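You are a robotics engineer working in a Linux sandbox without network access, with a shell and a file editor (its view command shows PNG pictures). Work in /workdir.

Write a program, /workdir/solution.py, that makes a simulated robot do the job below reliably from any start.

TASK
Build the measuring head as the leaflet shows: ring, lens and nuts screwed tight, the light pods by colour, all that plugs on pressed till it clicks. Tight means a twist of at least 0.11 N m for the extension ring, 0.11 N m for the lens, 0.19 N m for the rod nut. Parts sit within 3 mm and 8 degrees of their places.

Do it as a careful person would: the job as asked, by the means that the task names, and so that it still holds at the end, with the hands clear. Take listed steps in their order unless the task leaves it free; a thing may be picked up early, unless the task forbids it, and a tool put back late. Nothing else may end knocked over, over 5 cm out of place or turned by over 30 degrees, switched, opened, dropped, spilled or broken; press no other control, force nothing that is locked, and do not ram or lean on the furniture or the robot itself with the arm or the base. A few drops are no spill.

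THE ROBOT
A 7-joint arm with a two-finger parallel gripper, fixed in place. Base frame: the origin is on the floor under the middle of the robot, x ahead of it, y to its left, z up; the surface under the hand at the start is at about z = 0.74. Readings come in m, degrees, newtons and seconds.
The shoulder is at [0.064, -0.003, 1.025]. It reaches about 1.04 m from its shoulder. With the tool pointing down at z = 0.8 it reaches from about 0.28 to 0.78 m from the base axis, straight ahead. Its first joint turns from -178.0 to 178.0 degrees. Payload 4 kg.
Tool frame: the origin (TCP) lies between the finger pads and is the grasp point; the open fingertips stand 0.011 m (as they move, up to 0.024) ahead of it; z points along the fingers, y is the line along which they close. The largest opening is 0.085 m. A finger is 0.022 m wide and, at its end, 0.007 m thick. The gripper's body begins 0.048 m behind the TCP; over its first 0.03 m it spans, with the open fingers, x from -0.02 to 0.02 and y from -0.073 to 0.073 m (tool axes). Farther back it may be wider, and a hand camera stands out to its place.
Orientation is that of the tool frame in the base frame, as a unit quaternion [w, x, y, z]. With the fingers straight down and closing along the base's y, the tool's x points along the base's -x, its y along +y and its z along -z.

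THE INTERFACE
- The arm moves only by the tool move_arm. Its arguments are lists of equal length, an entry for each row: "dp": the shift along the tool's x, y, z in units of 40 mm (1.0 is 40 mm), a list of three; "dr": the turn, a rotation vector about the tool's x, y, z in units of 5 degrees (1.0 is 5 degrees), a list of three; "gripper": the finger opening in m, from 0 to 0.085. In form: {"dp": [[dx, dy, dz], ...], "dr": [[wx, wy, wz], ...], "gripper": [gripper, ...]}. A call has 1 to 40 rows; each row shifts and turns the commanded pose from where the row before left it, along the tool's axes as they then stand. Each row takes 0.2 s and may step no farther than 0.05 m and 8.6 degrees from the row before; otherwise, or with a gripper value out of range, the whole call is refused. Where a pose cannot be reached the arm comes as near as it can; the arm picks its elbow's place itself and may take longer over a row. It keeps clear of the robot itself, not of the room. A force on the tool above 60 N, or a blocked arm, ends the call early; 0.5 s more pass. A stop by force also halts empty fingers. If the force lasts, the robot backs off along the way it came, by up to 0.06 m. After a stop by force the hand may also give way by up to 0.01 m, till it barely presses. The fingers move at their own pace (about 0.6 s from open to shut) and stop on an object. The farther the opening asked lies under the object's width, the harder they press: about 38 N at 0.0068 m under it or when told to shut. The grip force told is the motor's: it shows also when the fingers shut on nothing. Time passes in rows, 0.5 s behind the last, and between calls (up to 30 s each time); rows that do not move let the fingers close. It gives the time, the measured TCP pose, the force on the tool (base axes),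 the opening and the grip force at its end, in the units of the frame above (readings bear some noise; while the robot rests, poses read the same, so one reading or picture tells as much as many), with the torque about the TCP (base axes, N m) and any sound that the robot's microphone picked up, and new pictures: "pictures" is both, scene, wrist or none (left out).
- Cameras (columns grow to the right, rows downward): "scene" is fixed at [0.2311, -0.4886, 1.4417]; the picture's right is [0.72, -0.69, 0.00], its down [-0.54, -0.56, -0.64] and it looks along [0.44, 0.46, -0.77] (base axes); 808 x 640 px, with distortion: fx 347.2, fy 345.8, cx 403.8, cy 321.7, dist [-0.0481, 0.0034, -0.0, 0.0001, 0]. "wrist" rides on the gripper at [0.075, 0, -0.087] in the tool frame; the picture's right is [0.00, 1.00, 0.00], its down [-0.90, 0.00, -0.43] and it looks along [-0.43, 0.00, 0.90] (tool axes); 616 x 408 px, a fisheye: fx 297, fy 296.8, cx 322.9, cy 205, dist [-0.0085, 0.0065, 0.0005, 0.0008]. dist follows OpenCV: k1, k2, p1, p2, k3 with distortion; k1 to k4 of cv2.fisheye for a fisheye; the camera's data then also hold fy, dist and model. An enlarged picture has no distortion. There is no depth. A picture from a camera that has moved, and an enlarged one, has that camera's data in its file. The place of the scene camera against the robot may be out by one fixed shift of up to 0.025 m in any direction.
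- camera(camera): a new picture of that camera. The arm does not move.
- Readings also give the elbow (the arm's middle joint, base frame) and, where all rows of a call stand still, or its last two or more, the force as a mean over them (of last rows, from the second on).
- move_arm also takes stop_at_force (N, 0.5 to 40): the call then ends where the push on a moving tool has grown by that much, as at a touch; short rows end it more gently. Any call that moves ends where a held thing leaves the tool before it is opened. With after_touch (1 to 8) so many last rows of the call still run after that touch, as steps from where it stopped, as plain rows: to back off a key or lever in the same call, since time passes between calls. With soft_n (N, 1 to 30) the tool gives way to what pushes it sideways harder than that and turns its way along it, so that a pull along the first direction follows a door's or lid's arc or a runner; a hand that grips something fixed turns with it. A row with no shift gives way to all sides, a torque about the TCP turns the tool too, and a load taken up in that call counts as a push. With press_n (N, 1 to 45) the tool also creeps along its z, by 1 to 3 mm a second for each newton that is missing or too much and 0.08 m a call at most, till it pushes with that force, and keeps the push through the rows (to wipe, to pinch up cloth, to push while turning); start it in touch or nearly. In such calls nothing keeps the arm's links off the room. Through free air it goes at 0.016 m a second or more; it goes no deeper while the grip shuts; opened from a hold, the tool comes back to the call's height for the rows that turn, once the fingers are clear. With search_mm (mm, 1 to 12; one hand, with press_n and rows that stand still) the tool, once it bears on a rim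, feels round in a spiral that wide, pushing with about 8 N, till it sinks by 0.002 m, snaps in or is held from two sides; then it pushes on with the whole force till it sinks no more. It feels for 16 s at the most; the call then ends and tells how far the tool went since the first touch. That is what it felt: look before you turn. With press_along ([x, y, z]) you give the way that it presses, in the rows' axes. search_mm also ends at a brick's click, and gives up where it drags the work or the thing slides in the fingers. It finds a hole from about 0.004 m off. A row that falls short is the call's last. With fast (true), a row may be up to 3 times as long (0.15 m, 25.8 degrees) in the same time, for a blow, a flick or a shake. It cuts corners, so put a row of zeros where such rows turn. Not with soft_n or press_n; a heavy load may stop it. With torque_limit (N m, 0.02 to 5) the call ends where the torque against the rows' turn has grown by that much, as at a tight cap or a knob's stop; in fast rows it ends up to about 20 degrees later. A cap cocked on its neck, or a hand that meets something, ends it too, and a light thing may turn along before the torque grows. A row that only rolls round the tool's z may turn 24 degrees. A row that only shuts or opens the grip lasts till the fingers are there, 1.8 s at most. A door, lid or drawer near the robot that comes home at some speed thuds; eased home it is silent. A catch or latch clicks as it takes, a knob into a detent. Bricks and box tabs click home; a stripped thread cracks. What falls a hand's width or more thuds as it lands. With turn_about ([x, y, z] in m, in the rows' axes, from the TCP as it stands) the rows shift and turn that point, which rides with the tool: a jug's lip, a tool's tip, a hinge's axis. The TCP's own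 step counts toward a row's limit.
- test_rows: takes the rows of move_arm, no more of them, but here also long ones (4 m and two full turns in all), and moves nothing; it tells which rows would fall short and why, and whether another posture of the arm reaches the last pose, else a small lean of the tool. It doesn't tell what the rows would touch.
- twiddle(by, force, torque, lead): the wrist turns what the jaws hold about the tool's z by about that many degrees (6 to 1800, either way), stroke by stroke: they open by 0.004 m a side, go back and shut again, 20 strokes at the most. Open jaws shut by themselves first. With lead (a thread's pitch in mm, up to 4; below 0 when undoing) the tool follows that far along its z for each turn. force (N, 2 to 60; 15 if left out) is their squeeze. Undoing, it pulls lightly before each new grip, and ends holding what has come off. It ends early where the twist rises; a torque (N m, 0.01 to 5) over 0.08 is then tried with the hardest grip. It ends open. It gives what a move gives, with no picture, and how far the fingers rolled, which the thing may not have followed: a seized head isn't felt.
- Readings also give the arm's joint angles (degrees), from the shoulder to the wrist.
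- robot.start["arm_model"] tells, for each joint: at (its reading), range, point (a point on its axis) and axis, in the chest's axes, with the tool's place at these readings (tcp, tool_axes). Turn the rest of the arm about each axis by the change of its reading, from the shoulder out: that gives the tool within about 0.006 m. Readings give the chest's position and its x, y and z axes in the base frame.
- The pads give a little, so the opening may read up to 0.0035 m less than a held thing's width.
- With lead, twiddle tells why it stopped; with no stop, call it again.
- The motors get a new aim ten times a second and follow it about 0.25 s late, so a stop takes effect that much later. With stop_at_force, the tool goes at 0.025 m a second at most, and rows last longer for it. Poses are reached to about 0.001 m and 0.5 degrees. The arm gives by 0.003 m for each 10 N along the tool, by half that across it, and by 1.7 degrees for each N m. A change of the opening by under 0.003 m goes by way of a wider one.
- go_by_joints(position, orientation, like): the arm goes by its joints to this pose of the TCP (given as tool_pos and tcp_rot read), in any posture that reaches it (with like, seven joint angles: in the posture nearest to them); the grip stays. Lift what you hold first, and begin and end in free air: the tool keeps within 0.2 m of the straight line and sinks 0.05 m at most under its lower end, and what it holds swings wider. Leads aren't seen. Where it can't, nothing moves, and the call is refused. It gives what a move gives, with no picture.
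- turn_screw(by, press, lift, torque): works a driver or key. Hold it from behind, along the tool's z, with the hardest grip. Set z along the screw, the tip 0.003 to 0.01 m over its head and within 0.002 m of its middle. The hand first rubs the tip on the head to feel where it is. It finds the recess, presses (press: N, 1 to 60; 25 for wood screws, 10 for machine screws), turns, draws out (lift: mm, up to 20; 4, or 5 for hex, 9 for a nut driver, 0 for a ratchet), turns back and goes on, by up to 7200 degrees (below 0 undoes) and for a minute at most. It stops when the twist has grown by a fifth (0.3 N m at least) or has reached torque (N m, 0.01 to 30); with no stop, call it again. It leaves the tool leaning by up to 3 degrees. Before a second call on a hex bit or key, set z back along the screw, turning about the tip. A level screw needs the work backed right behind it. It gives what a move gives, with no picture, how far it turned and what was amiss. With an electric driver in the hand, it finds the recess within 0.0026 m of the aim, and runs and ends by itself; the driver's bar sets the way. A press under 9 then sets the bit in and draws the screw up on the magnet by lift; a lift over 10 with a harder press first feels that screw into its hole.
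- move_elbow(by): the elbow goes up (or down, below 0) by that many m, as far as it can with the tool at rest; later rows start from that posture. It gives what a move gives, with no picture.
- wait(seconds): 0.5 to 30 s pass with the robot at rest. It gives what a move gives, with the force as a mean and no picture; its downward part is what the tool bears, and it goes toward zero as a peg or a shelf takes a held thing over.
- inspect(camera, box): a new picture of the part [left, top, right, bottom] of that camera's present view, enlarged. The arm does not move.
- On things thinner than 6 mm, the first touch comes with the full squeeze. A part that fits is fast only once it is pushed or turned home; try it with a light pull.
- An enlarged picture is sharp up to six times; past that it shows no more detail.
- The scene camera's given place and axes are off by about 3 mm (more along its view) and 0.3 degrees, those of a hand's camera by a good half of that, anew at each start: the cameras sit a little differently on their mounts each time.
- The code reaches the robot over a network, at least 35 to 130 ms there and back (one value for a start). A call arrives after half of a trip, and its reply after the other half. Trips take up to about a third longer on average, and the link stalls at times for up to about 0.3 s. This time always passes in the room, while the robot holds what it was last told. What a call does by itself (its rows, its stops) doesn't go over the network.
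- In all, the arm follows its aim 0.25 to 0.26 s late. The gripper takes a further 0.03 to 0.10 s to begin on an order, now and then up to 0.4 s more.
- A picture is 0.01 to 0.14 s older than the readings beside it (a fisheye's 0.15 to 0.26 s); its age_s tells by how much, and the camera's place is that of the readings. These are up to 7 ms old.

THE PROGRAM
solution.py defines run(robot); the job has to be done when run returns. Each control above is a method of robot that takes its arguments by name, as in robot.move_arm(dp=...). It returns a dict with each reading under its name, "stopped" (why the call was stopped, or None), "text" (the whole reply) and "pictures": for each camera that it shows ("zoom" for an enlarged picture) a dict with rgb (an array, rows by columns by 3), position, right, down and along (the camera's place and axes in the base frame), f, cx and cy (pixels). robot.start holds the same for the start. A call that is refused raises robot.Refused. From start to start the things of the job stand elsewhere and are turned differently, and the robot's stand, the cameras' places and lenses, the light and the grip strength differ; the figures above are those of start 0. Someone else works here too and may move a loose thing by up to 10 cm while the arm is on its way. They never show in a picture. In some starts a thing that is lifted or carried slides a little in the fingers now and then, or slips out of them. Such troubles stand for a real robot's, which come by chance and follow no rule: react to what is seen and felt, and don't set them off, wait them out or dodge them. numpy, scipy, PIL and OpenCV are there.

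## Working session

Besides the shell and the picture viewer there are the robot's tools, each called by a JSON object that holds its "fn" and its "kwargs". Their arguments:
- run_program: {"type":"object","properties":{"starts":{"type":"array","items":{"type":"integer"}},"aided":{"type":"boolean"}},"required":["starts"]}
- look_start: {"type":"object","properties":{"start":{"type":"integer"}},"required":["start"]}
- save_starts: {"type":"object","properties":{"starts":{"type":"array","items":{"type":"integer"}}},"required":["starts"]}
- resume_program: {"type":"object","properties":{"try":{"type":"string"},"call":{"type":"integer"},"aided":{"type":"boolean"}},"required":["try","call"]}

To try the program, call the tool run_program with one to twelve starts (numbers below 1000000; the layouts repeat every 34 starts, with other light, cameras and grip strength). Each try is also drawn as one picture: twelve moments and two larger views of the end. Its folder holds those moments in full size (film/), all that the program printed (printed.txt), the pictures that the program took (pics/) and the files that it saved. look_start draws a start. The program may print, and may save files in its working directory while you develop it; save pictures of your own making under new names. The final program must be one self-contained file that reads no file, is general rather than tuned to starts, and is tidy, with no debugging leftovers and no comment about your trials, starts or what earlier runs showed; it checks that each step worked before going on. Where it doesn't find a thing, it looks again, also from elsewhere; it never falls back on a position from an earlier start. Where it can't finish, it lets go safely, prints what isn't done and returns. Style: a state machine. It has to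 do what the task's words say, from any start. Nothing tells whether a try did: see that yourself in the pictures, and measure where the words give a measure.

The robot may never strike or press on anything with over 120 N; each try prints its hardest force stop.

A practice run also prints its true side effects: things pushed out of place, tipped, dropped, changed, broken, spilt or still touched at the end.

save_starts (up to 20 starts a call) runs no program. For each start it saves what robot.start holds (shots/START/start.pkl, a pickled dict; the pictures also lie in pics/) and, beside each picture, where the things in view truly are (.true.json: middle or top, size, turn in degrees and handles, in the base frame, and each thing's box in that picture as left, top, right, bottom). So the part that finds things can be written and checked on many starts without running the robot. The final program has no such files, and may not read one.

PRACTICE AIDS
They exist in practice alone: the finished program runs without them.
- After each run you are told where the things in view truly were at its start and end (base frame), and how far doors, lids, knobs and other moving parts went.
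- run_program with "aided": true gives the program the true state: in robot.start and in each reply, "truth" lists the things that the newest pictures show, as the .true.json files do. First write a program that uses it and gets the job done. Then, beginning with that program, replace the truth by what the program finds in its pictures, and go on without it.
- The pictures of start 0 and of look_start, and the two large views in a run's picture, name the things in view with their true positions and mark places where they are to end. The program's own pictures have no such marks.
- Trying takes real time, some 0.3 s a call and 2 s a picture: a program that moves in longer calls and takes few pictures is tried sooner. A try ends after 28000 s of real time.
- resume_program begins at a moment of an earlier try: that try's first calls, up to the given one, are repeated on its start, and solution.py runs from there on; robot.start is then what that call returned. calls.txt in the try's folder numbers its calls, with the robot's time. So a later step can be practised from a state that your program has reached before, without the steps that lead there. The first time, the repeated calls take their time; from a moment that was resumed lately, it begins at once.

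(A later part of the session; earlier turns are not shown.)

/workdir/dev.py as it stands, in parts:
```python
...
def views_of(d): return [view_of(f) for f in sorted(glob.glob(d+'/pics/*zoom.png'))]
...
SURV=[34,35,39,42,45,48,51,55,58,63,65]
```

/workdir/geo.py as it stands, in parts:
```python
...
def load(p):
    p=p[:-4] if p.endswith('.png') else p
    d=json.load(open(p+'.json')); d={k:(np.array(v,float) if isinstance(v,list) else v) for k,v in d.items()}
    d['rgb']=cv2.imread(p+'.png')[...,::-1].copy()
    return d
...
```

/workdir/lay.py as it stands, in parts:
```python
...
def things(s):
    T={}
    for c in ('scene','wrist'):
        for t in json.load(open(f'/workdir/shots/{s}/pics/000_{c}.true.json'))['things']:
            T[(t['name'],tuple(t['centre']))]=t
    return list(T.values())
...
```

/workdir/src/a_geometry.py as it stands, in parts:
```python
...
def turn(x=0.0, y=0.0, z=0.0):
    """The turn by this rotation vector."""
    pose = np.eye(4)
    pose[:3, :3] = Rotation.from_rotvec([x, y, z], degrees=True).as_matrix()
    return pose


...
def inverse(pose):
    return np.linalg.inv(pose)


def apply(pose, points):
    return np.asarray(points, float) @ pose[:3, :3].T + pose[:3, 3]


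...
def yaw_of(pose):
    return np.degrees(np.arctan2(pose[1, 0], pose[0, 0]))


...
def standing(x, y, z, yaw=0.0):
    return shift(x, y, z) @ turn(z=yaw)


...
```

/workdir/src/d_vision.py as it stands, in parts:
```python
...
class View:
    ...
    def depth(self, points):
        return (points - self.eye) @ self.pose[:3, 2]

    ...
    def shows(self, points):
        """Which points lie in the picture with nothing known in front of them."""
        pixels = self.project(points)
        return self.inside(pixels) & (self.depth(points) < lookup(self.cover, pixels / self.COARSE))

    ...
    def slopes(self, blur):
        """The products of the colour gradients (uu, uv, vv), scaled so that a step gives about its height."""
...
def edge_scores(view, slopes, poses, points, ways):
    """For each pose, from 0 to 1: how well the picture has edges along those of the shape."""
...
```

```bash
cd /workdir; cat lay.py p1.py p2.py c1.py geo.py sheet.py; cat shots/2/pics/*scene*.true.json | head -c 5000; ls shots/2 shots/2/pics; ls runs
```

```text
import json,glob,numpy as np
def things(s):
    T={}
    for c in ('scene','wrist'):
        for t in json.load(open(f'/workdir/shots/{s}/pics/000_{c}.true.json'))['things']:
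            T[(t['name'],tuple(t['centre']))]=t
    return list(T.values())
if __name__=='__main__':
  for s in range(34):
    T=things(s); o=[]
    for t in T:
        x,y=t['centre'][0]*1000-60,t['centre'][1]*1000; r=np.hypot(x,y); az=np.degrees(np.arctan2(y,x))
        if t['name']=='light bridge': o.insert(0,'bridge r%4.0f az%4.0f rel%4.0f |'%(r,az,(t['yaw']-az+90)%180-90))
        elif r>700 or r<270: o.append('%s r%.0f'%(t['name'].split()[-1],r))
    print(s,len(T),*o)
from dev import *
SLAB_PLAIN=(PLATE_SLAB[0],)+PLATE_FITTINGS[:2]
def find_plate(views,tint):
    best=[]
    for v in views:
        m=colour_maps(v,tint); g=m[...,1]
        for px in spots(v,g,110,0.4):
            c=v.on_level(px,TABLE+12)
            if not 250<np.hypot(*(c-SHOULDER)[:2])<800: continue
            s,p=max((best_by_colour(SLAB_PLAIN[:1],standing(c[0],c[1],TABLE,a)@shift(y=12),v,m,35) for a in range(0,180,10)),key=lambda t:t[0])
            if s>0.6:
                o=[]
                for q in (p,p@shift(y=-12)@turn(z=180)@shift(y=12)):
                    q=align(PLATE,q,[v],[8,8,0,0,0,7],pitch=2); q=align(PLATE,q,[v],[2,2,0,0,0,1.5],pitch=0.7)
                    o.append((edge_score(PLATE_FITTINGS[:4],q,v),edge_score(PLATE,q,v),q))
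                o.sort(key=lambda t:-t[0]); best.append((s*o[0][1],s,o[0][0],o[1][0],o[0][2]))
    return sorted(best,key=lambda t:-t[0])
ims=[]; PL={}
for s in SURV:
    t=time.time(); vs=views_of(f'runs/019_start{s}'); tint=table_tint(vs[2:10])
    b=find_plate(vs,tint); print(s,tint,[(np.round(x[:4],2).tolist(),x[4][:2,3].round(0).tolist(),round(yaw_of(x[4]),1)) for x in b[:3]],round(time.time()-t,1))
    P=b[0][4]; PL[s]=(P,tint)
    gx,gy=np.meshgrid(np.arange(-700,700,2.5),np.arange(550,-250,-2.5)); W=apply(P,np.stack([gx,gy,0*gx],-1))
    im=np.zeros(gx.shape+(3,),np.uint8); q=np.zeros(gx.shape)
    for v in vs:
        px=v.project(W).astype(np.float32); ok=v.inside(px)&(v.depth(W)>50); w=ok/np.linalg.norm(W-v.eye,axis=2)
        r=cv2.remap(v.rgb[...,::-1],px[...,0],px[...,1],cv2.INTER_LINEAR); im[w>q]=r[w>q]; q=np.maximum(q,w)
    for x in range(-600,700,200):
        for y in range(-200,600,100): cv2.circle(im,(int((x+700)/2.5),int((550-y)/2.5)),2,(0,0,255),-1)
    ims.append(im)
pickle.dump(PL,open('plates.pkl','wb')); grid(ims,3,'v/a.png')
from dev import *
PL=pickle.load(open('plates.pkl','rb')); ims=[]; OUT={}
for s in SURV:
    t=time.time(); vs=views_of(f'runs/019_start{s}'); P,tint=PL[s]
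    lf=[]; rk=[]
    for v in vs:
        m=None
        if v.inside(v.project(apply(P,[0,180,0])),60) and v.depth(apply(P,[0,180,0]))>50:
            m=colour_maps(v,tint); lf.append((*find_leaflet(v,m,P),v))
    L=max(lf,key=lambda t:t[0])
    def admits(pt):
        q=apply(inverse(P),pt); return BENCH.distance(q*[1,1,0])<=0 and PLATE_SLAB[0].distance(q)>10
    for v in vs[:8]:
        v.blind(LEAFLET,L[1],8); v.blind(PLATE,P,2)
        rk.append((*find_rack(v,colour_maps(v,tint),admits),v))
    R=max(rk,key=lambda t:t[0]); OUT[s]=(L[1],R[1])
    print(s,[(round(x[0],2),(inverse(P)@x[1])[:2,3].round(0).tolist(),round(yaw_of(inverse(P)@x[1]))) for x in lf],'rack',[round(x[0],2) for x in rk],round(time.time()-t,1))
    v=L[2]; v.cover[:]=np.inf
    ims.append(overlay(v,[(LEAFLET,L[1]),(RACK,R[1])],count=80))
pickle.dump(OUT,open('fix.pkl','wb')); grid(ims,4,'v/a.png',0.62)
from dev import *
import collections
def paint(shape,pose,view,px):
    back=inverse(pose); eye=apply(back,view.eye); way=apply(back,view.on_level(px,TABLE-50))-eye
    depth=np.full(px.shape[:-1],np.inf); lab=np.full(px.shape[:-1],-1)
    for k,s in enumerate(shape):
        a,b=s.span(eye,way,-0.01*(k+1))
        hit=(a<b)&(a<depth); depth[hit]=a[hit]; lab[hit]=k
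    return lab
F=collections.defaultdict(list)
for s in SURV:
    vs=views_of(f'runs/019_start{s}'); T=truth_of(s); tabs=[]
    for v in vs:
        lg=np.log(cv2.GaussianBlur(v.rgb.astype(np.float32),(0,0),0.7)+8)
        f=np.stack([lg[...,0]-lg[...,1],lg[...,1]-lg[...,2],np.log(np.exp(lg).mean(2))],2)
        for i,(kind,p,tilt) in enumerate(T):
            c=v.project(p[:3,3]); sc=v.scale(p[:3,3])
            if tilt or not v.inside(c,50) or sc<0.9 or not v.shows(p[None,:3,3])[0]: continue
            R=int(sc*(110 if kind=='bridge' else 60 if kind=='tube' else 45)); g=np.stack(np.meshgrid(np.arange(-R,R),np.arange(-R,R)),-1)+np.rint(c)
            lab=paint(SHAPES[kind],p,v,g); val=lookup(f,g); ok=v.inside(g)
            tab=np.median(val[(lab<0)&ok],0)
            if kind!='tube': tabs.append(tab)
            else: continue
            name=kind
            if kind=='pod':
                m=np.median(val[lab==0]-tab,0); name+='_'+('red' if m[0]>0.4 else 'blue' if m[1]<-0.4 else 'green' if m[0]<-0.35 else 'white')
            for k,sol in enumerate(SHAPES[kind]):
                m=cv2.erode((lab==k).astype(np.uint8),np.ones((3,3)))>0
                if (m&ok).any(): F[(name,k if kind not in('driver','bridge') else sol.colour,sol.colour)].append(val[m&ok]-tab)
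            m=cv2.dilate((lab>=0).astype(np.uint8),np.ones((5,5)))==0; m&=cv2.dilate((lab>=0).astype(np.uint8),np.ones((13,13)))>0
            F[('around',0,'')].append(val[m&ok]-tab)
    print(s,np.median(tabs,0),np.std(tabs,0))
for k in sorted(F,key=str):
    x=np.vstack(F[k]); print(k,len(x),*[np.percentile(x[:,j],[10,50,90]) for j in range(3)])
import json, cv2, numpy as np
def load(p):
    p=p[:-4] if p.endswith('.png') else p
    d=json.load(open(p+'.json')); d={k:(np.array(v,float) if isinstance(v,list) else v) for k,v in d.items()}
    d['rgb']=cv2.imread(p+'.png')[...,::-1].copy()
    return d
def ray(c,u,v):
    x=(u-c['cx'])/c['f']; y=(v-c['cy'])/c.get('fy',c['f'])
    d=x*c['right']+y*c['down']+c['along']
    return d/np.linalg.norm(d)
def at_z(c,u,v,z):
    d=ray(c,u,v); return c['position']+d*(z-c['position'][2])/d[2]
def tri(obs):
    A=np.zeros((3,3));b=np.zeros(3)
    for c,u,v in obs:
        d=ray(c,u,v);M=np.eye(3)-np.outer(d,d);A+=M;b+=M@c['position']
    return np.linalg.solve(A,b)
import sys, cv2, numpy as np
def sheet(files, cols, out, scale=1.0, crop=None):
    ims=[]
    for f in files:
        im=cv2.imread(f)
        if crop: im=im[crop[1]:crop[3],crop[0]:crop[2]]
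        if scale!=1: im=cv2.resize(im,None,fx=scale,fy=scale,interpolation=cv2.INTER_AREA if scale<1 else cv2.INTER_CUBIC)
        im=im.copy()
        cv2.putText(im,f[-34:],(4,14),cv2.FONT_HERSHEY_SIMPLEX,0.45,(0,255,255),1)
        ims.append(im)
    h=max(i.shape[0] for i in ims); w=max(i.shape[1] for i in ims)
    rows=(len(ims)+cols-1)//cols
    S=np.zeros((rows*h,cols*w,3),np.uint8)
    for k,i in enumerate(ims):
        S[(k//cols)*h:(k//cols)*h+i.shape[0],(k%cols)*w:(k%cols)*w+i.shape[1]]=i
    cv2.imwrite(out,S)
if __name__=='__main__':
    sheet(sys.argv[4:],int(sys.argv[2]),sys.argv[1],float(sys.argv[3]))
{"time_s": 0.0, "things": [{"name": "spacer tube", "centre": [0.616, 0.175, 0.785], "size": [0.016, 0.016, 0.07], "yaw": -102.0, "tilt": 0, "foot_top_z": [0.75, 0.82], "box": [218, 255, 234, 285]}, {"name": "spacer tube", "centre": [0.606, 0.13, 0.785], "size": [0.016, 0.016, 0.07], "yaw": -102.0, "tilt": 0, "foot_top_z": [0.75, 0.82], "box": [232, 261, 247, 291]}, {"name": "light bridge", "centre": [0.671, -0.535, 0.748], "size": [0.192, 0.058, 0.017], "yaw": 102.0, "tilt": 0, "foot_top_z": [0.74, 0.757], "box": [500, 336, 610, 377]}, {"name": "camera", "centre": [0.301, 0.0, 0.755], "size": [0.036, 0.036, 0.03], "yaw": 54.0, "tilt": 0, "foot_top_z": [0.74, 0.77], "box": [164, 390, 196, 424]}, {"name": "extension ring", "centre": [0.371, -0.09, 0.748], "size": [0.032, 0.032, 0.016], "yaw": 135.0, "tilt": 0, "foot_top_z": [0.74, 0.756], "box": [241, 385, 263, 404]}, {"name": "lens", "centre": [0.503, 0.091, 0.758], "size": [0.032, 0.032, 0.037], "yaw": -9.0, "tilt": 0, "foot_top_z": [0.74, 0.777], "box": [214, 307, 233, 329]}, {"name": "filter", "centre": [0.575, -0.129, 0.745], "size": [0.032, 0.032, 0.011], "yaw": 162.0, "tilt": 0, "foot_top_z": [0.74, 0.751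], "box": [328, 323, 344, 337]}, {"name": "line laser", "centre": [0.482, 0.017, 0.761], "size": [0.014, 0.014, 0.042], "yaw": 178.0, "tilt": 0, "foot_top_z": [0.74, 0.782], "box": [237, 323, 250, 343]}, {"name": "line laser", "centre": [0.392, -0.206, 0.761], "size": [0.014, 0.014, 0.042], "yaw": -52.0, "tilt": 0, "foot_top_z": [0.74, 0.782], "box": [311, 392, 323, 416]}, {"name": "light driver", "centre": [0.475, -0.019, 0.749], "size": [0.044, 0.02, 0.018], "yaw": 168.0, "tilt": 0, "foot_top_z": [0.74, 0.758], "box": [245, 335, 272, 356]}, {"name": "rod nut", "centre": [0.401, -0.269, 0.747], "size": [0.026, 0.026, 0.015], "yaw": -115.0, "tilt": 0, "foot_top_z": [0.74, 0.755], "box": [347, 408, 364, 425]}, {"name": "rod nut", "centre": [0.519, -0.393, 0.747], "size": [0.026, 0.026, 0.015], "yaw": -28.0, "tilt": 0, "foot_top_z": [0.74, 0.755], "box": [446, 381, 463, 397]}, {"name": "light pod", "centre": [0.355, -0.473, 0.747], "size": [0.018, 0.018, 0.015], "yaw": 109.0, "tilt": 0, "foot_top_z": [0.74, 0.755], "box": [466, 483, 480, 501]}, {"name": "light pod", "centre": [0.352, -0.36, 0.747], "size": [0.018, 0.018, 0.015], "yaw": -112.0, "tilt": 0, "foot_top_z": [0.74, 0.755], "box": [390, 456, 402, 472]}, {"name": "light pod", "centre": [0.498, -0.451, 0.747], "size": [0.018, 0.018, 0.015], "yaw": 11.0, "tilt": 0, "foot_top_z": [0.74, 0.755], "box": [479, 403, 491, 417]}, {"name": "light pod", "centre": [0.582, -0.291, 0.747], "size": [0.018, 0.018, 0.015], "yaw": 28.0, "tilt": 0, "foot_top_z": [0.74, 0.755], "box": [408, 344, 418, 355]}]}shots/2:
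pics
start.pkl

shots/2/pics:
000_scene.json
000_scene.png
000_scene.true.json
000_wrist.json
000_wrist.png
000_wrist.true.json
003_start2
004_start2
005_start2
006_start2
007_start2
008_start2
009_start2
010_start2
011_start2
012_start2
013_start2
014_start2
015_start2
016_start2
017_start2
018_start2
019_start34
019_start35
019_start39
019_start42
019_start45
019_start48
019_start51
019_start55
019_start58
019_start59
019_start63
019_start65
```

View /workdir/start0/pics/000_scene.png

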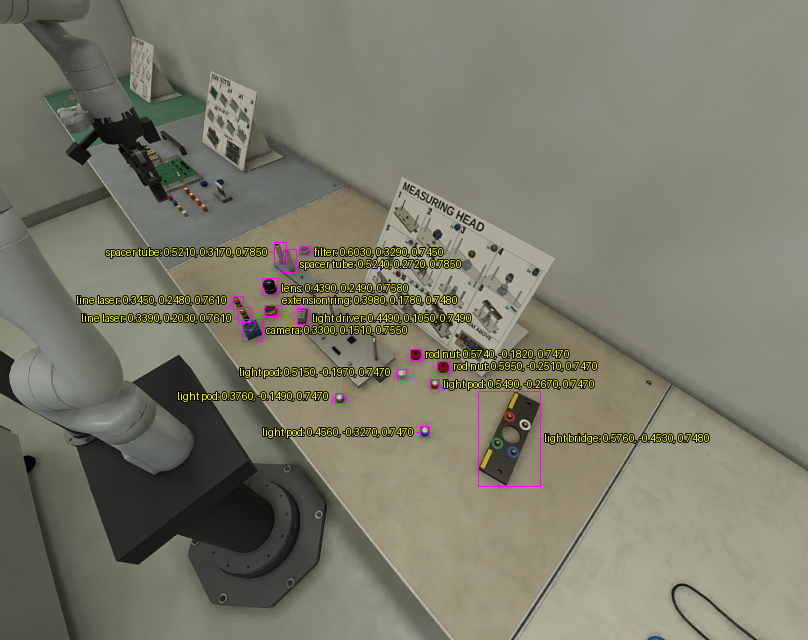

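```bash
cd /workdir; python sheet.py v/a.png 4 0.62 runs/019_start35/pics/*zoom.png; cat x1.py; ls runs/019_start35/pics runs/019_start35; cat runs/019_start35/calls.txt | cut -c1-150 | head -50
```

```text
def run(robot):
    arm=Arm(robot)
    def pose(az,r=520,z=1060): return tool_pose(SHOULDER*[1,1,0]+r*heading(az)+[0,0,z],az+90)
    arm.move(shift(z=1110-arm.pose[2,3])@arm.pose)
    arm.unfold(pose(azimuth(arm.pose[:3,3]),420,1110)); log(arm.reply['joint angles'],arm.reply['time'])
    for az in (84,56,28,0,-28,-56):
        arm.move(*arm.arc(pose(az-4)),rest=2); log(az,arm.reply['joint angles'],arm.reply['time'])
        for r,size in ((400,440),(740,520)):
            arm.look(SHOULDER*[1,1,0]+r*heading(az)+[0,0,TABLE],size)
runs/019_start35:
calls.txt
film
film.png
log.txt
pics
printed.txt
solution.py

runs/019_start35/pics:
000_scene.json
000_scene.png
000_wrist.json
000_wrist.png
005_zoom.json
005_zoom.png
006_zoom.json
006_zoom.png
008_zoom.json
008_zoom.png
009_zoom.json
009_zoom.png
012_zoom.json
012_zoom.png
013_zoom.json
013_zoom.png
015_zoom.json
015_zoom.png
016_zoom.json
016_zoom.png
019_zoom.json
019_zoom.png
020_zoom.json
020_zoom.png
022_zoom.json
022_zoom.png
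023_zoom.json
023_zoom.png
1 1.0 s move_arm
2 3.4 s go_by_joints
3 5.6 s move_arm
4 5.7 s inspect
5 5.8 s inspect
6 8.2 s move_arm
7 8.2 s inspect
8 8.3 s inspect
9 10.8 s move_arm
10 10.8 s inspect
11 10.9 s inspect
12 13.3 s move_arm
13 13.4 s inspect
14 13.6 s inspect
15 16.0 s move_arm
16 16.1 s inspect
17 16.2 s inspect
18 18.6 s move_arm
19 18.7 s inspect
20 18.8 s inspect
```

View /workdir/v/a.png

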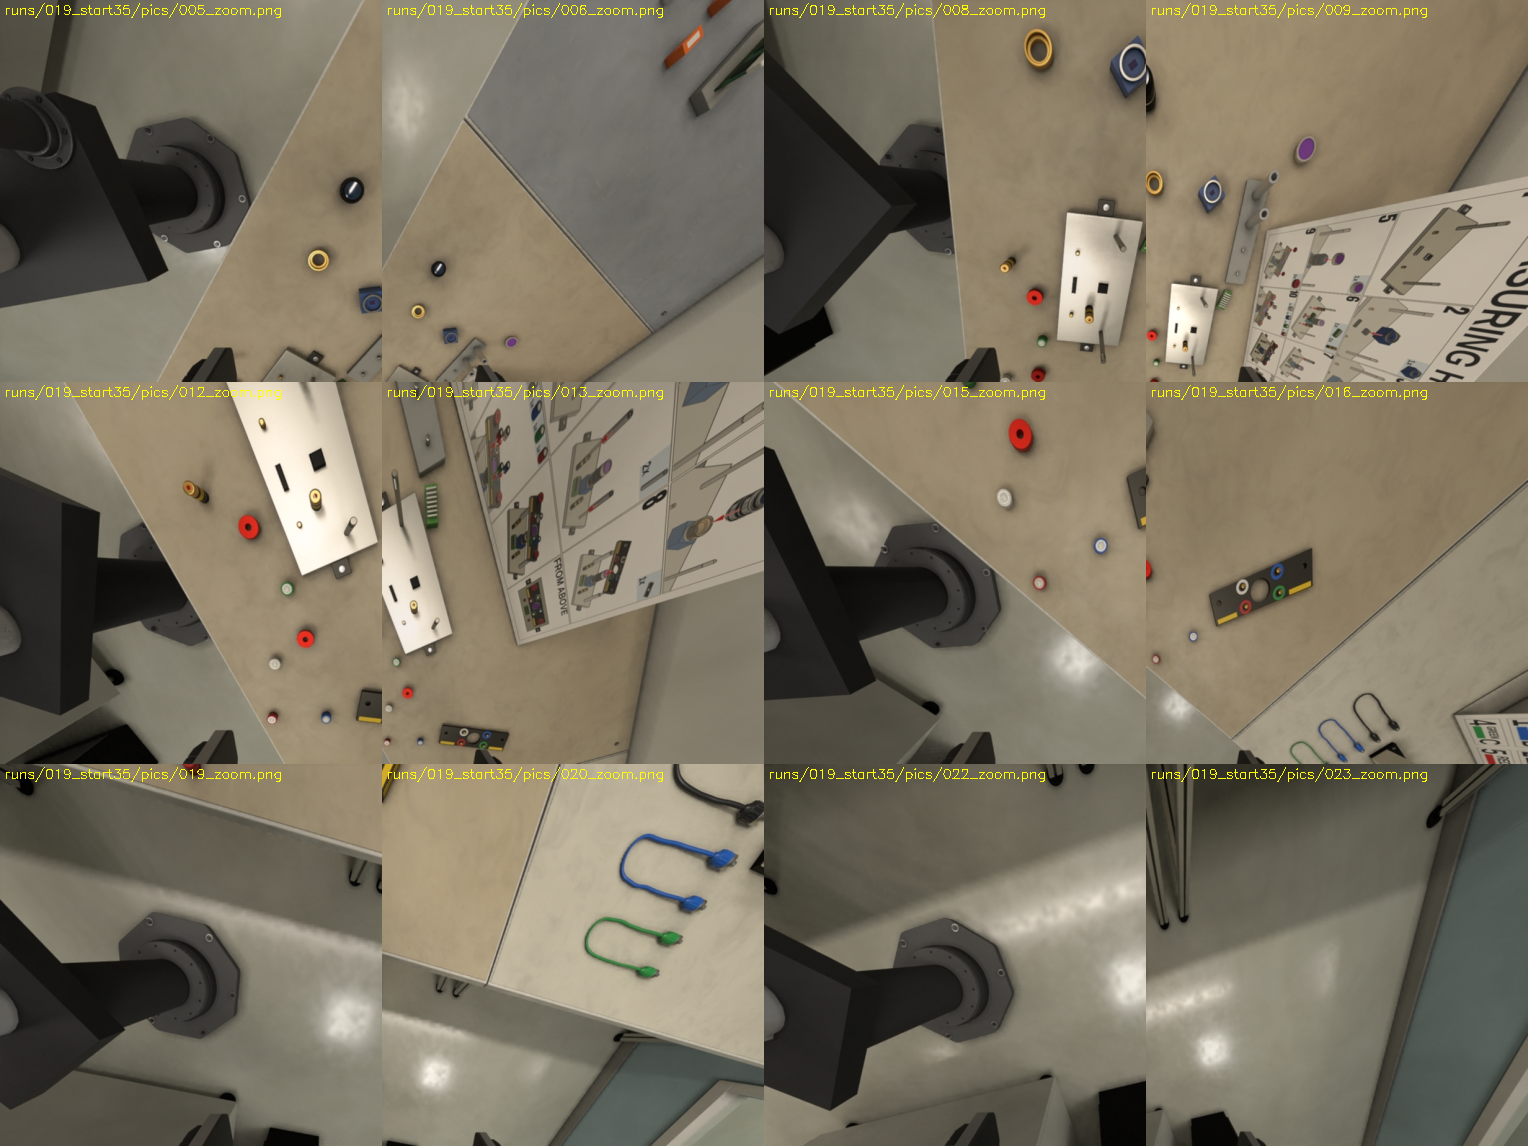

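```bash
cd /workdir; cat > p3.py <<'E'
from dev import *
PL=pickle.load(open('plates.pkl','rb')); FX=pickle.load(open('fix.pkl','rb'))
from scipy.optimize import minimize
def lines(x,y,yaw,w,lean,P):
    pose=P@standing(x,y,0,yaw)@turn(x=90-lean)
    t=np.linspace(0.02,0.98,60)[:,None]
    segs=[([-w/2,0,0],[w/2,0,0]),([-w/2,0,0],[-w/2,250,0]),([w/2,0,0],[w/2,250,0])]
    pts=np.vstack([np.array(a)+t*(np.array(b)-a) for a,b in segs]); ways=np.vstack([np.tile((np.array(b)-a)/np.linalg.norm(np.array(b)-a),(60,1)) for a,b in segs])
    return pose,pts,ways
for s in SURV:
    vs=views_of(f'runs/019_start{s}'); P,tint=PL[s]; L=inverse(P)@FX[s][0]
    def score(q,blur):
        pose,pts,ways=lines(*q,P); tot=0
        for v in vs:
            k=v.shows(apply(pose,pts))&(v.depth(apply(pose,pts))>60)
            if k.sum()>3: tot+=k.sum()*(edge_scores(v,v.slopes(blur),pose[None],pts[k],ways[k])[0]-0.15)
        return -tot
    yaw=yaw_of(L); best=[]
    for dx in range(-130,131,13):
        for w in (390,410,430,450):
            for lean in (15,20,25,30):
                q=[L[0,3]+dx*np.cos(np.radians(yaw)),L[1,3]+dx*np.sin(np.radians(yaw)),yaw,w,lean]; best.append((score(q,8),q))
    best.sort(key=lambda t:t[0]); out=[]
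    for _,q in best[:4]:
        q=np.array(q,float)
        for blur in (6,3,1.5):
            r=minimize(score,q,args=(blur,),method='Nelder-Mead',options=dict(initial_simplex=np.vstack([q,q+np.diag([5,3,0.7,6,2])*blur/5]),maxfev=200)); q=r.x
        out.append((r.fun,q))
    print(s,*min(out,key=lambda t:t[0]),flush=True)
E
time python p3.py
```

```text
34 -206.74594682524784 [ 71.97 154.15   0.29 422.51  28.95]
35 -135.44931971549045 [-25.05 149.11   7.65 420.35  29.42]
39 -131.68607226482555 [-100.53  223.21    2.89  423.93   31.37]
42 -176.28667724011123 [ 87.57 159.07  10.07 421.28  28.85]
45 -143.52025330840476 [-52.65 218.73  -4.39 419.21  28.06]
48 -129.62050827248166 [-84.64 208.37   8.04 422.78  28.84]
51 -148.09369242199196 [-40.16 186.55  10.01 420.73  26.44]
55 -134.663701226095 [-27.87 224.55  -0.43 423.02  28.42]
58 -155.21290022663322 [ 31.7  204.58   1.48 423.49  29.96]
63 -139.66396710468294 [-17.27 233.58   1.52 423.31  29.9 ]
65 -203.0751082999842 [-95.87 180.25  10.76 421.13  28.1 ]
real	0m53.894s
user	0m53.186s
sys	0m0.659s
```

```bash
cd /workdir; python lay.py; python - <<'E'
from lay import things
for s in (5,21,24,29):
    for t in things(s):
        if t['tilt']: print(s,t)
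E
```

```text
0 16 bridge r 687 az -41 rel  55 |
1 16 bridge r 692 az  11 rel   5 | filter r779
2 16 bridge r 812 az -41 rel -37 | camera r241
3 16 bridge r 758 az -33 rel -49 |
4 16 bridge r 738 az -45 rel -65 |
5 16 bridge r 786 az  13 rel  14 |
6 16 bridge r 723 az  16 rel  79 | camera r731
7 16 bridge r 726 az  10 rel -61 | laser r745 driver r773
8 16 bridge r 794 az   5 rel  76 | driver r821
9 16 bridge r 720 az  20 rel -57 | nut r718 pod r810
10 16 bridge r 713 az  19 rel -75 |
11 16 bridge r 882 az   5 rel  -5 | tube r715 tube r707 laser r719 nut r781 pod r733
12 16 bridge r 763 az  11 rel -79 | tube r701 pod r750
13 16 bridge r 731 az  33 rel -74 | tube r771 tube r744 camera r708
14 16 bridge r 866 az  18 rel -46 |
15 16 bridge r 759 az  27 rel  76 | tube r790 tube r780
16 16 bridge r 781 az  17 rel -57 | laser r805 nut r711 nut r740
17 15 bridge r 877 az -19 rel  65 | tube r771 tube r749 pod r715
18 16 bridge r 774 az -44 rel  13 |
19 16 bridge r 779 az  -1 rel   5 |
20 16 bridge r 791 az  11 rel -49 | camera r823 nut r702
21 16 bridge r 831 az  21 rel -59 | laser r749 nut r760 pod r716
22 16 bridge r 855 az  13 rel -40 | tube r712 tube r716 laser r801 nut r701
23 16 bridge r 761 az  16 rel  38 | pod r708
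24 16 bridge r 726 az   8 rel  39 |
25 16 bridge r 811 az  21 rel -67 | laser r775 nut r732
26 16 bridge r 779 az  10 rel -18 | filter r728
27 16 bridge r 664 az  15 rel -65 |
28 16 bridge r 611 az -22 rel  25 | laser r720
29 16 bridge r 710 az   9 rel  36 | tube r700
30 16 bridge r 687 az  16 rel -66 | tube r732 tube r708
31 16 bridge r 844 az -36 rel  -1 | nut r708
32 16 bridge r 487 az   8 rel -49 |
33 16 bridge r 780 az  -1 rel  -5 |
5 {'name': 'line laser', 'centre': [0.371, 0.372, 0.759], 'size': [0.014, 0.014, 0.042], 'yaw': -145.0, 'tilt': 90, 'foot_top_z': [0.751, 0.767], 'box': [300, 198, 328, 220]}
21 {'name': 'line laser', 'centre': [0.691, 0.224, 0.747], 'size': [0.014, 0.014, 0.042], 'yaw': -143.0, 'tilt': 90, 'foot_top_z': [0.739, 0.755]}
24 {'name': 'line laser', 'centre': [0.505, 0.366, 0.747], 'size': [0.014, 0.014, 0.042], 'yaw': 135.0, 'tilt': 90, 'foot_top_z': [0.737, 0.757], 'box': [288, 288, 310, 307]}
29 {'name': 'rod nut', 'centre': [0.529, 0.193, 0.748], 'size': [0.026, 0.026, 0.015], 'yaw': -80.0, 'tilt': 6, 'foot_top_z': [0.739, 0.757], 'box': [239, 330, 253, 341]}
```

```bash
cd /workdir; grep -n "twiddle" runs/017_start2/log.txt runs/018_start2/log.txt runs/014_start2/log.txt | cut -c1-420 | head -20; grep -n "press" runs/017_start2/log.txt | cut -c1-260 | head -20; grep -c . runs/018_start2/calls.txt; python - <<'E'
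import pickle
d=pickle.load(open('/workdir/shots/2/start.pkl','rb'))
for k,v in d.items():
    if k not in('pictures','truth'): print(k,str(v)[:900])
E
```

```text
runs/017_start2/log.txt:12:twiddle t 262.0 [ 490.2 -198.4  826.8] lean 0.1 F [-0.3  0.1  0.1] T [0.02, -0.02, -0.03] w 47.1 0.1 {'mean force': [0.11, -0.29, -0.01], 'fingers rolled': 950.0, 'strokes': 6}
runs/017_start2/log.txt:14:twiddle t 288.1 [ 490.2 -197.8  827.5] lean 0.4 F [ 0.   1.5 -0.5] T [0.02, 0.01, -0.01] w 46.5 0.1 {'stopped': 'the twist at the wrist rose to the torque asked for', 'mean force': [0.14, 0.21, -0.07], 'fingers rolled': 119.0, 'strokes': 3}
runs/018_start2/log.txt:35:twiddle t 643.6 [ 497.5 -116.3  863.5] lean 0.6 F [-0.1 -0.7  0.1] T [-0.02, -0.01, 0.02] w 38.4 0.0 {'mean force': [0.31, -0.01, -0.08], 'stops so far': '7, the hardest at 82 N', 'fingers rolled': 950.0, 'strokes': 6}
runs/018_start2/log.txt:37:twiddle t 715.2 [ 498.  -116.2  861.2] lean 0.7 F [-0.3 -1.  -0.2] T [0.01, -0.02, -0.01] w 38.4 0.0 {'mean force': [-0.2, -0.03, 0.11], 'stops so far': '7, the hardest at 82 N', 'fingers rolled': 900.0, 'strokes': 6}
runs/018_start2/log.txt:39:twiddle t 753.8 [ 497.8 -115.9  860.2] lean 0.6 F [ 0.8 -0.3  0.5] T [-0.01, -0.02, -0.04] w 38.4 0.0 {'stopped': 'the twist at the wrist rose to the torque asked for', 'mean force': [-0.01, -0.15, 0.17], 'stops so far': '7, the hardest at 82 N', 'fingers rolled': 321.0, 'strokes': 4}
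runs/018_start2/log.txt:53:twiddle t 842.0 [ 497.7 -280.   863.9] lean 0.4 F [0.1 0.3 0.9] T [-0.01, 0.01, 0.01] w 38.5 0.1 {'mean force': [0.09, -0.36, -0.1], 'stops so far': '7, the hardest at 82 N', 'fingers rolled': 950.0, 'strokes': 6}
runs/018_start2/log.txt:55:twiddle t 914.0 [ 497.7 -280.4  860.9] lean 0.8 F [-0.7  0.2  0.2] T [-0.02, 0.0, 0.02] w 38.5 0.1 {'mean force': [-0.18, -0.06, -0.12], 'stops so far': '7, the hardest at 82 N', 'fingers rolled': 900.0, 'strokes': 6}
runs/018_start2/log.txt:57:twiddle t 952.3 [ 497.4 -280.1  860.6] lean 1.0 F [-0.5 -0.2 -0.1] T [0.04, 0.04, 0.02] w 38.5 0.1 {'stopped': 'the twist at the wrist rose to the torque asked for', 'mean force': [-0.11, 0.08, 0.17], 'stops so far': '7, the hardest at 82 N', 'fingers rolled': 321.0, 'strokes': 4}
runs/014_start2/log.txt:31:twiddle t 148.2 [ 490.3 -198.2  807.9] lean 0.2 F [0.  0.2 0.3] T [-0.02, 0.0, -0.01] w 47.1 0.2 {'mean force': [-0.1, 0.06, 0.07], 'fingers rolled': 720.0, 'strokes': 5}
runs/014_start2/log.txt:47:twiddle t 161.9 [ 490.6 -197.9  808.1] lean 0.4 F [0.2 0.2 1.3] T [0.02, -0.04, 0.01] w 47.1 0.0 {'stopped': 'the twist at the wrist rose to the torque asked for', 'mean force': [0.21, 0.05, 0.23], 'fingers rolled': 32.0, 'strokes': 2}
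10:press5 over seat 2.8 t 196.5 [ 489.3 -198.   828.6] lean 0.1 F [-1.1  0.5  4.9] T [0.04, 0.06, 0.02] w 31.5 37.4 {'mean force': [-0.61, 0.37, 2.28]}
11:press5 over seat 2.8 t 197.9 [ 489.3 -198.   828.6] lean 0.0 F [-1.3 -0.1  5.4] T [0.04, 0.08, 0.01] w 31.5 37.3 {'mean force': [-1.33, 0.67, 4.75]}
26:press3 over seat 5.1 t 314.8 [ 489.5 -198.4  851.4] lean 0.3 F [-0.5  1.   1.1] T [0.01, -0.05, 0.02] w 31.2 37.0 {'mean force': [0.23, 0.07, 0.26]}
27:press8 over seat 0.8 t 316.1 [ 489.7 -198.2  847.1] lean 0.3 F [1.8 1.5 4.9] T [0.14, 0.08, -0.01] w 31.2 37.4 {'mean force': [0.67, 0.52, 3.15], 'heard': 'snap'}
28:press15 over seat 0.6 t 317.5 [ 489.9 -198.3  846.9] lean 0.4 F [-2.4  1.9 14.8] T [0.11, 0.06, -0.03] w 31.2 36.4 {'mean force': [-1.39, 2.21, 14.02]}
29:press25 over seat -2.9 t 318.9 [ 490.8 -198.2  843.4] lean 0.4 F [-5.9  3.2 24.4] T [0.14, 0.08, -0.02] w 30.8 37.1 {'mean force': [-3.59, 3.36, 20.67]}
40:press3 over seat 32.8 t 357.2 [ 446.6 -203.2  810.1] lean 8.1 F [-0.4  0.8  0.2] T [-0.03, -0.05, 0.04] w 36.1 0.2 {'mean force': [-1.02, 0.62, 3.24], 'stops so far': '7, the hardest at 82 N'}
41:press8 over seat 32.4 t 358.6 [ 448.3 -203.9  809.7] lean 8.9 F [-2.1  1.9  6.6] T [0.0, -0.38, 0.1] w 36.3 0.7 {'mean force': [-1.72, 1.19, 6.44], 'stops so far': '7, the hardest at 82 N'}
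42:press15 over seat 31.8 t 360.0 [ 449.2 -203.9  809.1] lean 9.6 F [-5.3  2.3 15.5] T [0.08, -0.65, 0.08] w 36.3 1.1 {'mean force': [-3.84, 1.72, 13.28], 'stops so far': '7, the hardest at 82 N'}
43:press25 over seat 31.3 t 361.3 [ 448.8 -204.   808.6] lean 10.0 F [-9.2  3.5 22.9] T [0.15, -0.85, 0.17] w 36.3 0.8 {'mean force': [-8.25, 3.45, 22.67], 'stops so far': '7, the hardest at 82 N'}
54:press3 over seat 8.1 t 396.6 [ 443.2 -146.7  806.6] lean 1.8 F [0.1 0.4 0.5] T [0.0, 0.04, -0.01] w 14.2 25.4 {'mean force': [-0.01, -0.1, -0.2], 'stops so far': '7, the hardest at 82 N'}
55:press8 over seat -3.2 t 397.9 [ 443.9 -146.6  795.3] lean 1.7 F [1.8 2.1 3.7] T [0.04, -0.04, 0.0] w 14.2 25.5 {'mean force': [0.91, 0.13, 1.28], 'stops so far': '7, the hardest at 82 N'}
56:press15 over seat -9.1 t 399.3 [ 445.1 -146.7  789.4] lean 1.4 F [2.3 0.7 9.5] T [0.02, -0.02, 0.02] w 14.2 25.3 {'mean force': [2.17, 0.53, 7.79], 'stops so far': '7, the hardest at 82 N'}
57:press25 over seat -14.4 t 400.7 [ 445.6 -148.1  784.1] lean 1.2 F [ 0.  -1.2 18.4] T [-0.01, -0.01, -0.01] w 13.3 24.5 {'mean force': [-0.35, -0.69, 18.37], 'stops so far': '7, the hardest at 82 N'}
68:press3 over seat 7.8 t 431.3 [ 443.8 -250.1  805.8] lean 0.8 F [ 0.4 -0.8 -0.4] T [-0.01, -0.01, -0.01] w 14.0 26.5 {'mean force': [-0.1, -0.06, 0.09], 'stops so far': '7, the hardest at 82 N'}
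69:press8 over seat -0.4 t 432.7 [ 443.7 -250.2  797.6] lean 0.7 F [-1.2  1.7  8.4] T [-0.01, 0.01, 0.0] w 14.0 27.1 {'mean force': [-0.04, 0.94, 3.38], 'heard': 'snap', 'stops so far': '7, the hardest at 82 N'}
70:press15 over seat -0.4 t 434.1 [ 443.7 -250.2  797.6] lean 0.6 F [-2.1  2.5 14.3] T [0.05, 0.02, -0.02] w 14.0 26.5 {'mean force': [-1.94, 3.03, 14.18], 'stops so far': '7, the hardest at 82 N'}
71:press25 over seat -6.8 t 435.4 [ 445.  -250.   791.2] lean 0.6 F [-2.4  3.7 18.5] T [0.01, 0.05, -0.06] w 14.0 26.6 {'mean force': [-2.5, 3.87, 18.43], 'stops so far': '7, the hardest at 82 N'}
440
stopped None
text time: 0.0
tool_pos: [0.4003, -0.2264, 1.1004]
tcp_rot: [0.0, 0.0, 1.0, 0.0]
contact_force: [0.2, -0.7, -0.1]
wrist_torque: [0.05, 0.01, 0.03]
width: 0.0855
gripper_force: 0.1
joint angles: [-14.4, 13.3, 25.5, 82.2, -5.7, 85.8, -140.2]
elbow: [0.1576, -0.0318, 1.4354]
chest position: [0.0, 0.0002, 1.0248]
chest axes: [[1.0, -0.0004, 0.0], [0.0004, 1.0, 0.0], [0.0, 0.0, 1.0]]
time 0.0
tool_pos [0.4003, -0.2264, 1.1004]
tcp_rot [0.0, 0.0, 1.0, 0.0]
contact_force [0.2, -0.7, -0.1]
wrist_torque [0.05, 0.01, 0.03]
width 0.0855
gripper_force 0.1
joint angles [-14.4, 13.3, 25.5, 82.2, -5.7, 85.8, -140.2]
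elbow [0.1576, -0.0318, 1.4354]
chest position [0.0, 0.0002, 1.0248]
chest axes [[1.0, -0.0004, 0.0], [0.0004, 1.0, 0.0], [0.0, 0.0, 1.0]]
arm_model {'at': [-14.44, 13.35, 25.53, 82.18, -5.73, 85.75, -140.24], 'range': [[-175.0, 175.0], [-126.0, 126.0], [-175.0, 175.0], [2.0, 145.0], [-175.0, 175.0], [-117.0, 117.0], [-175.0, 175.0]], 'point': [[0.06, 0.0, -0.1284], [0.0587, -0.0052, 0.0], [0.1041, -0.0235, 0.2047], [0.1551, -0.0307, 0.4088], [0.3189, -0.1588, 0.3927], [0.4002, -0.2262, 0.3849], [0.4003, -0.2261, 0.2174]], 'axis': [[0.0, 0.0, 1.0], [0.2493, 0.9684, 0.0], [-0.2235, 0.0575, -0.973], [0.631, 0.7694, -0.0995], [-0.7664, 0.6381, 0.0739], [0.6399, 0.7685, 0.0001], [-0.0001, 0.0, 1.0]], 'slides': [False, False, False, False, False, False, False], 'tcp': [0.4004, -0.2261, 0.0754], 'tool_axes': [[-1.0, 0.0003, -0.0001], [0.0003, 1.0, 0.0], [0.0001, 0.0, -1.0]]}
```

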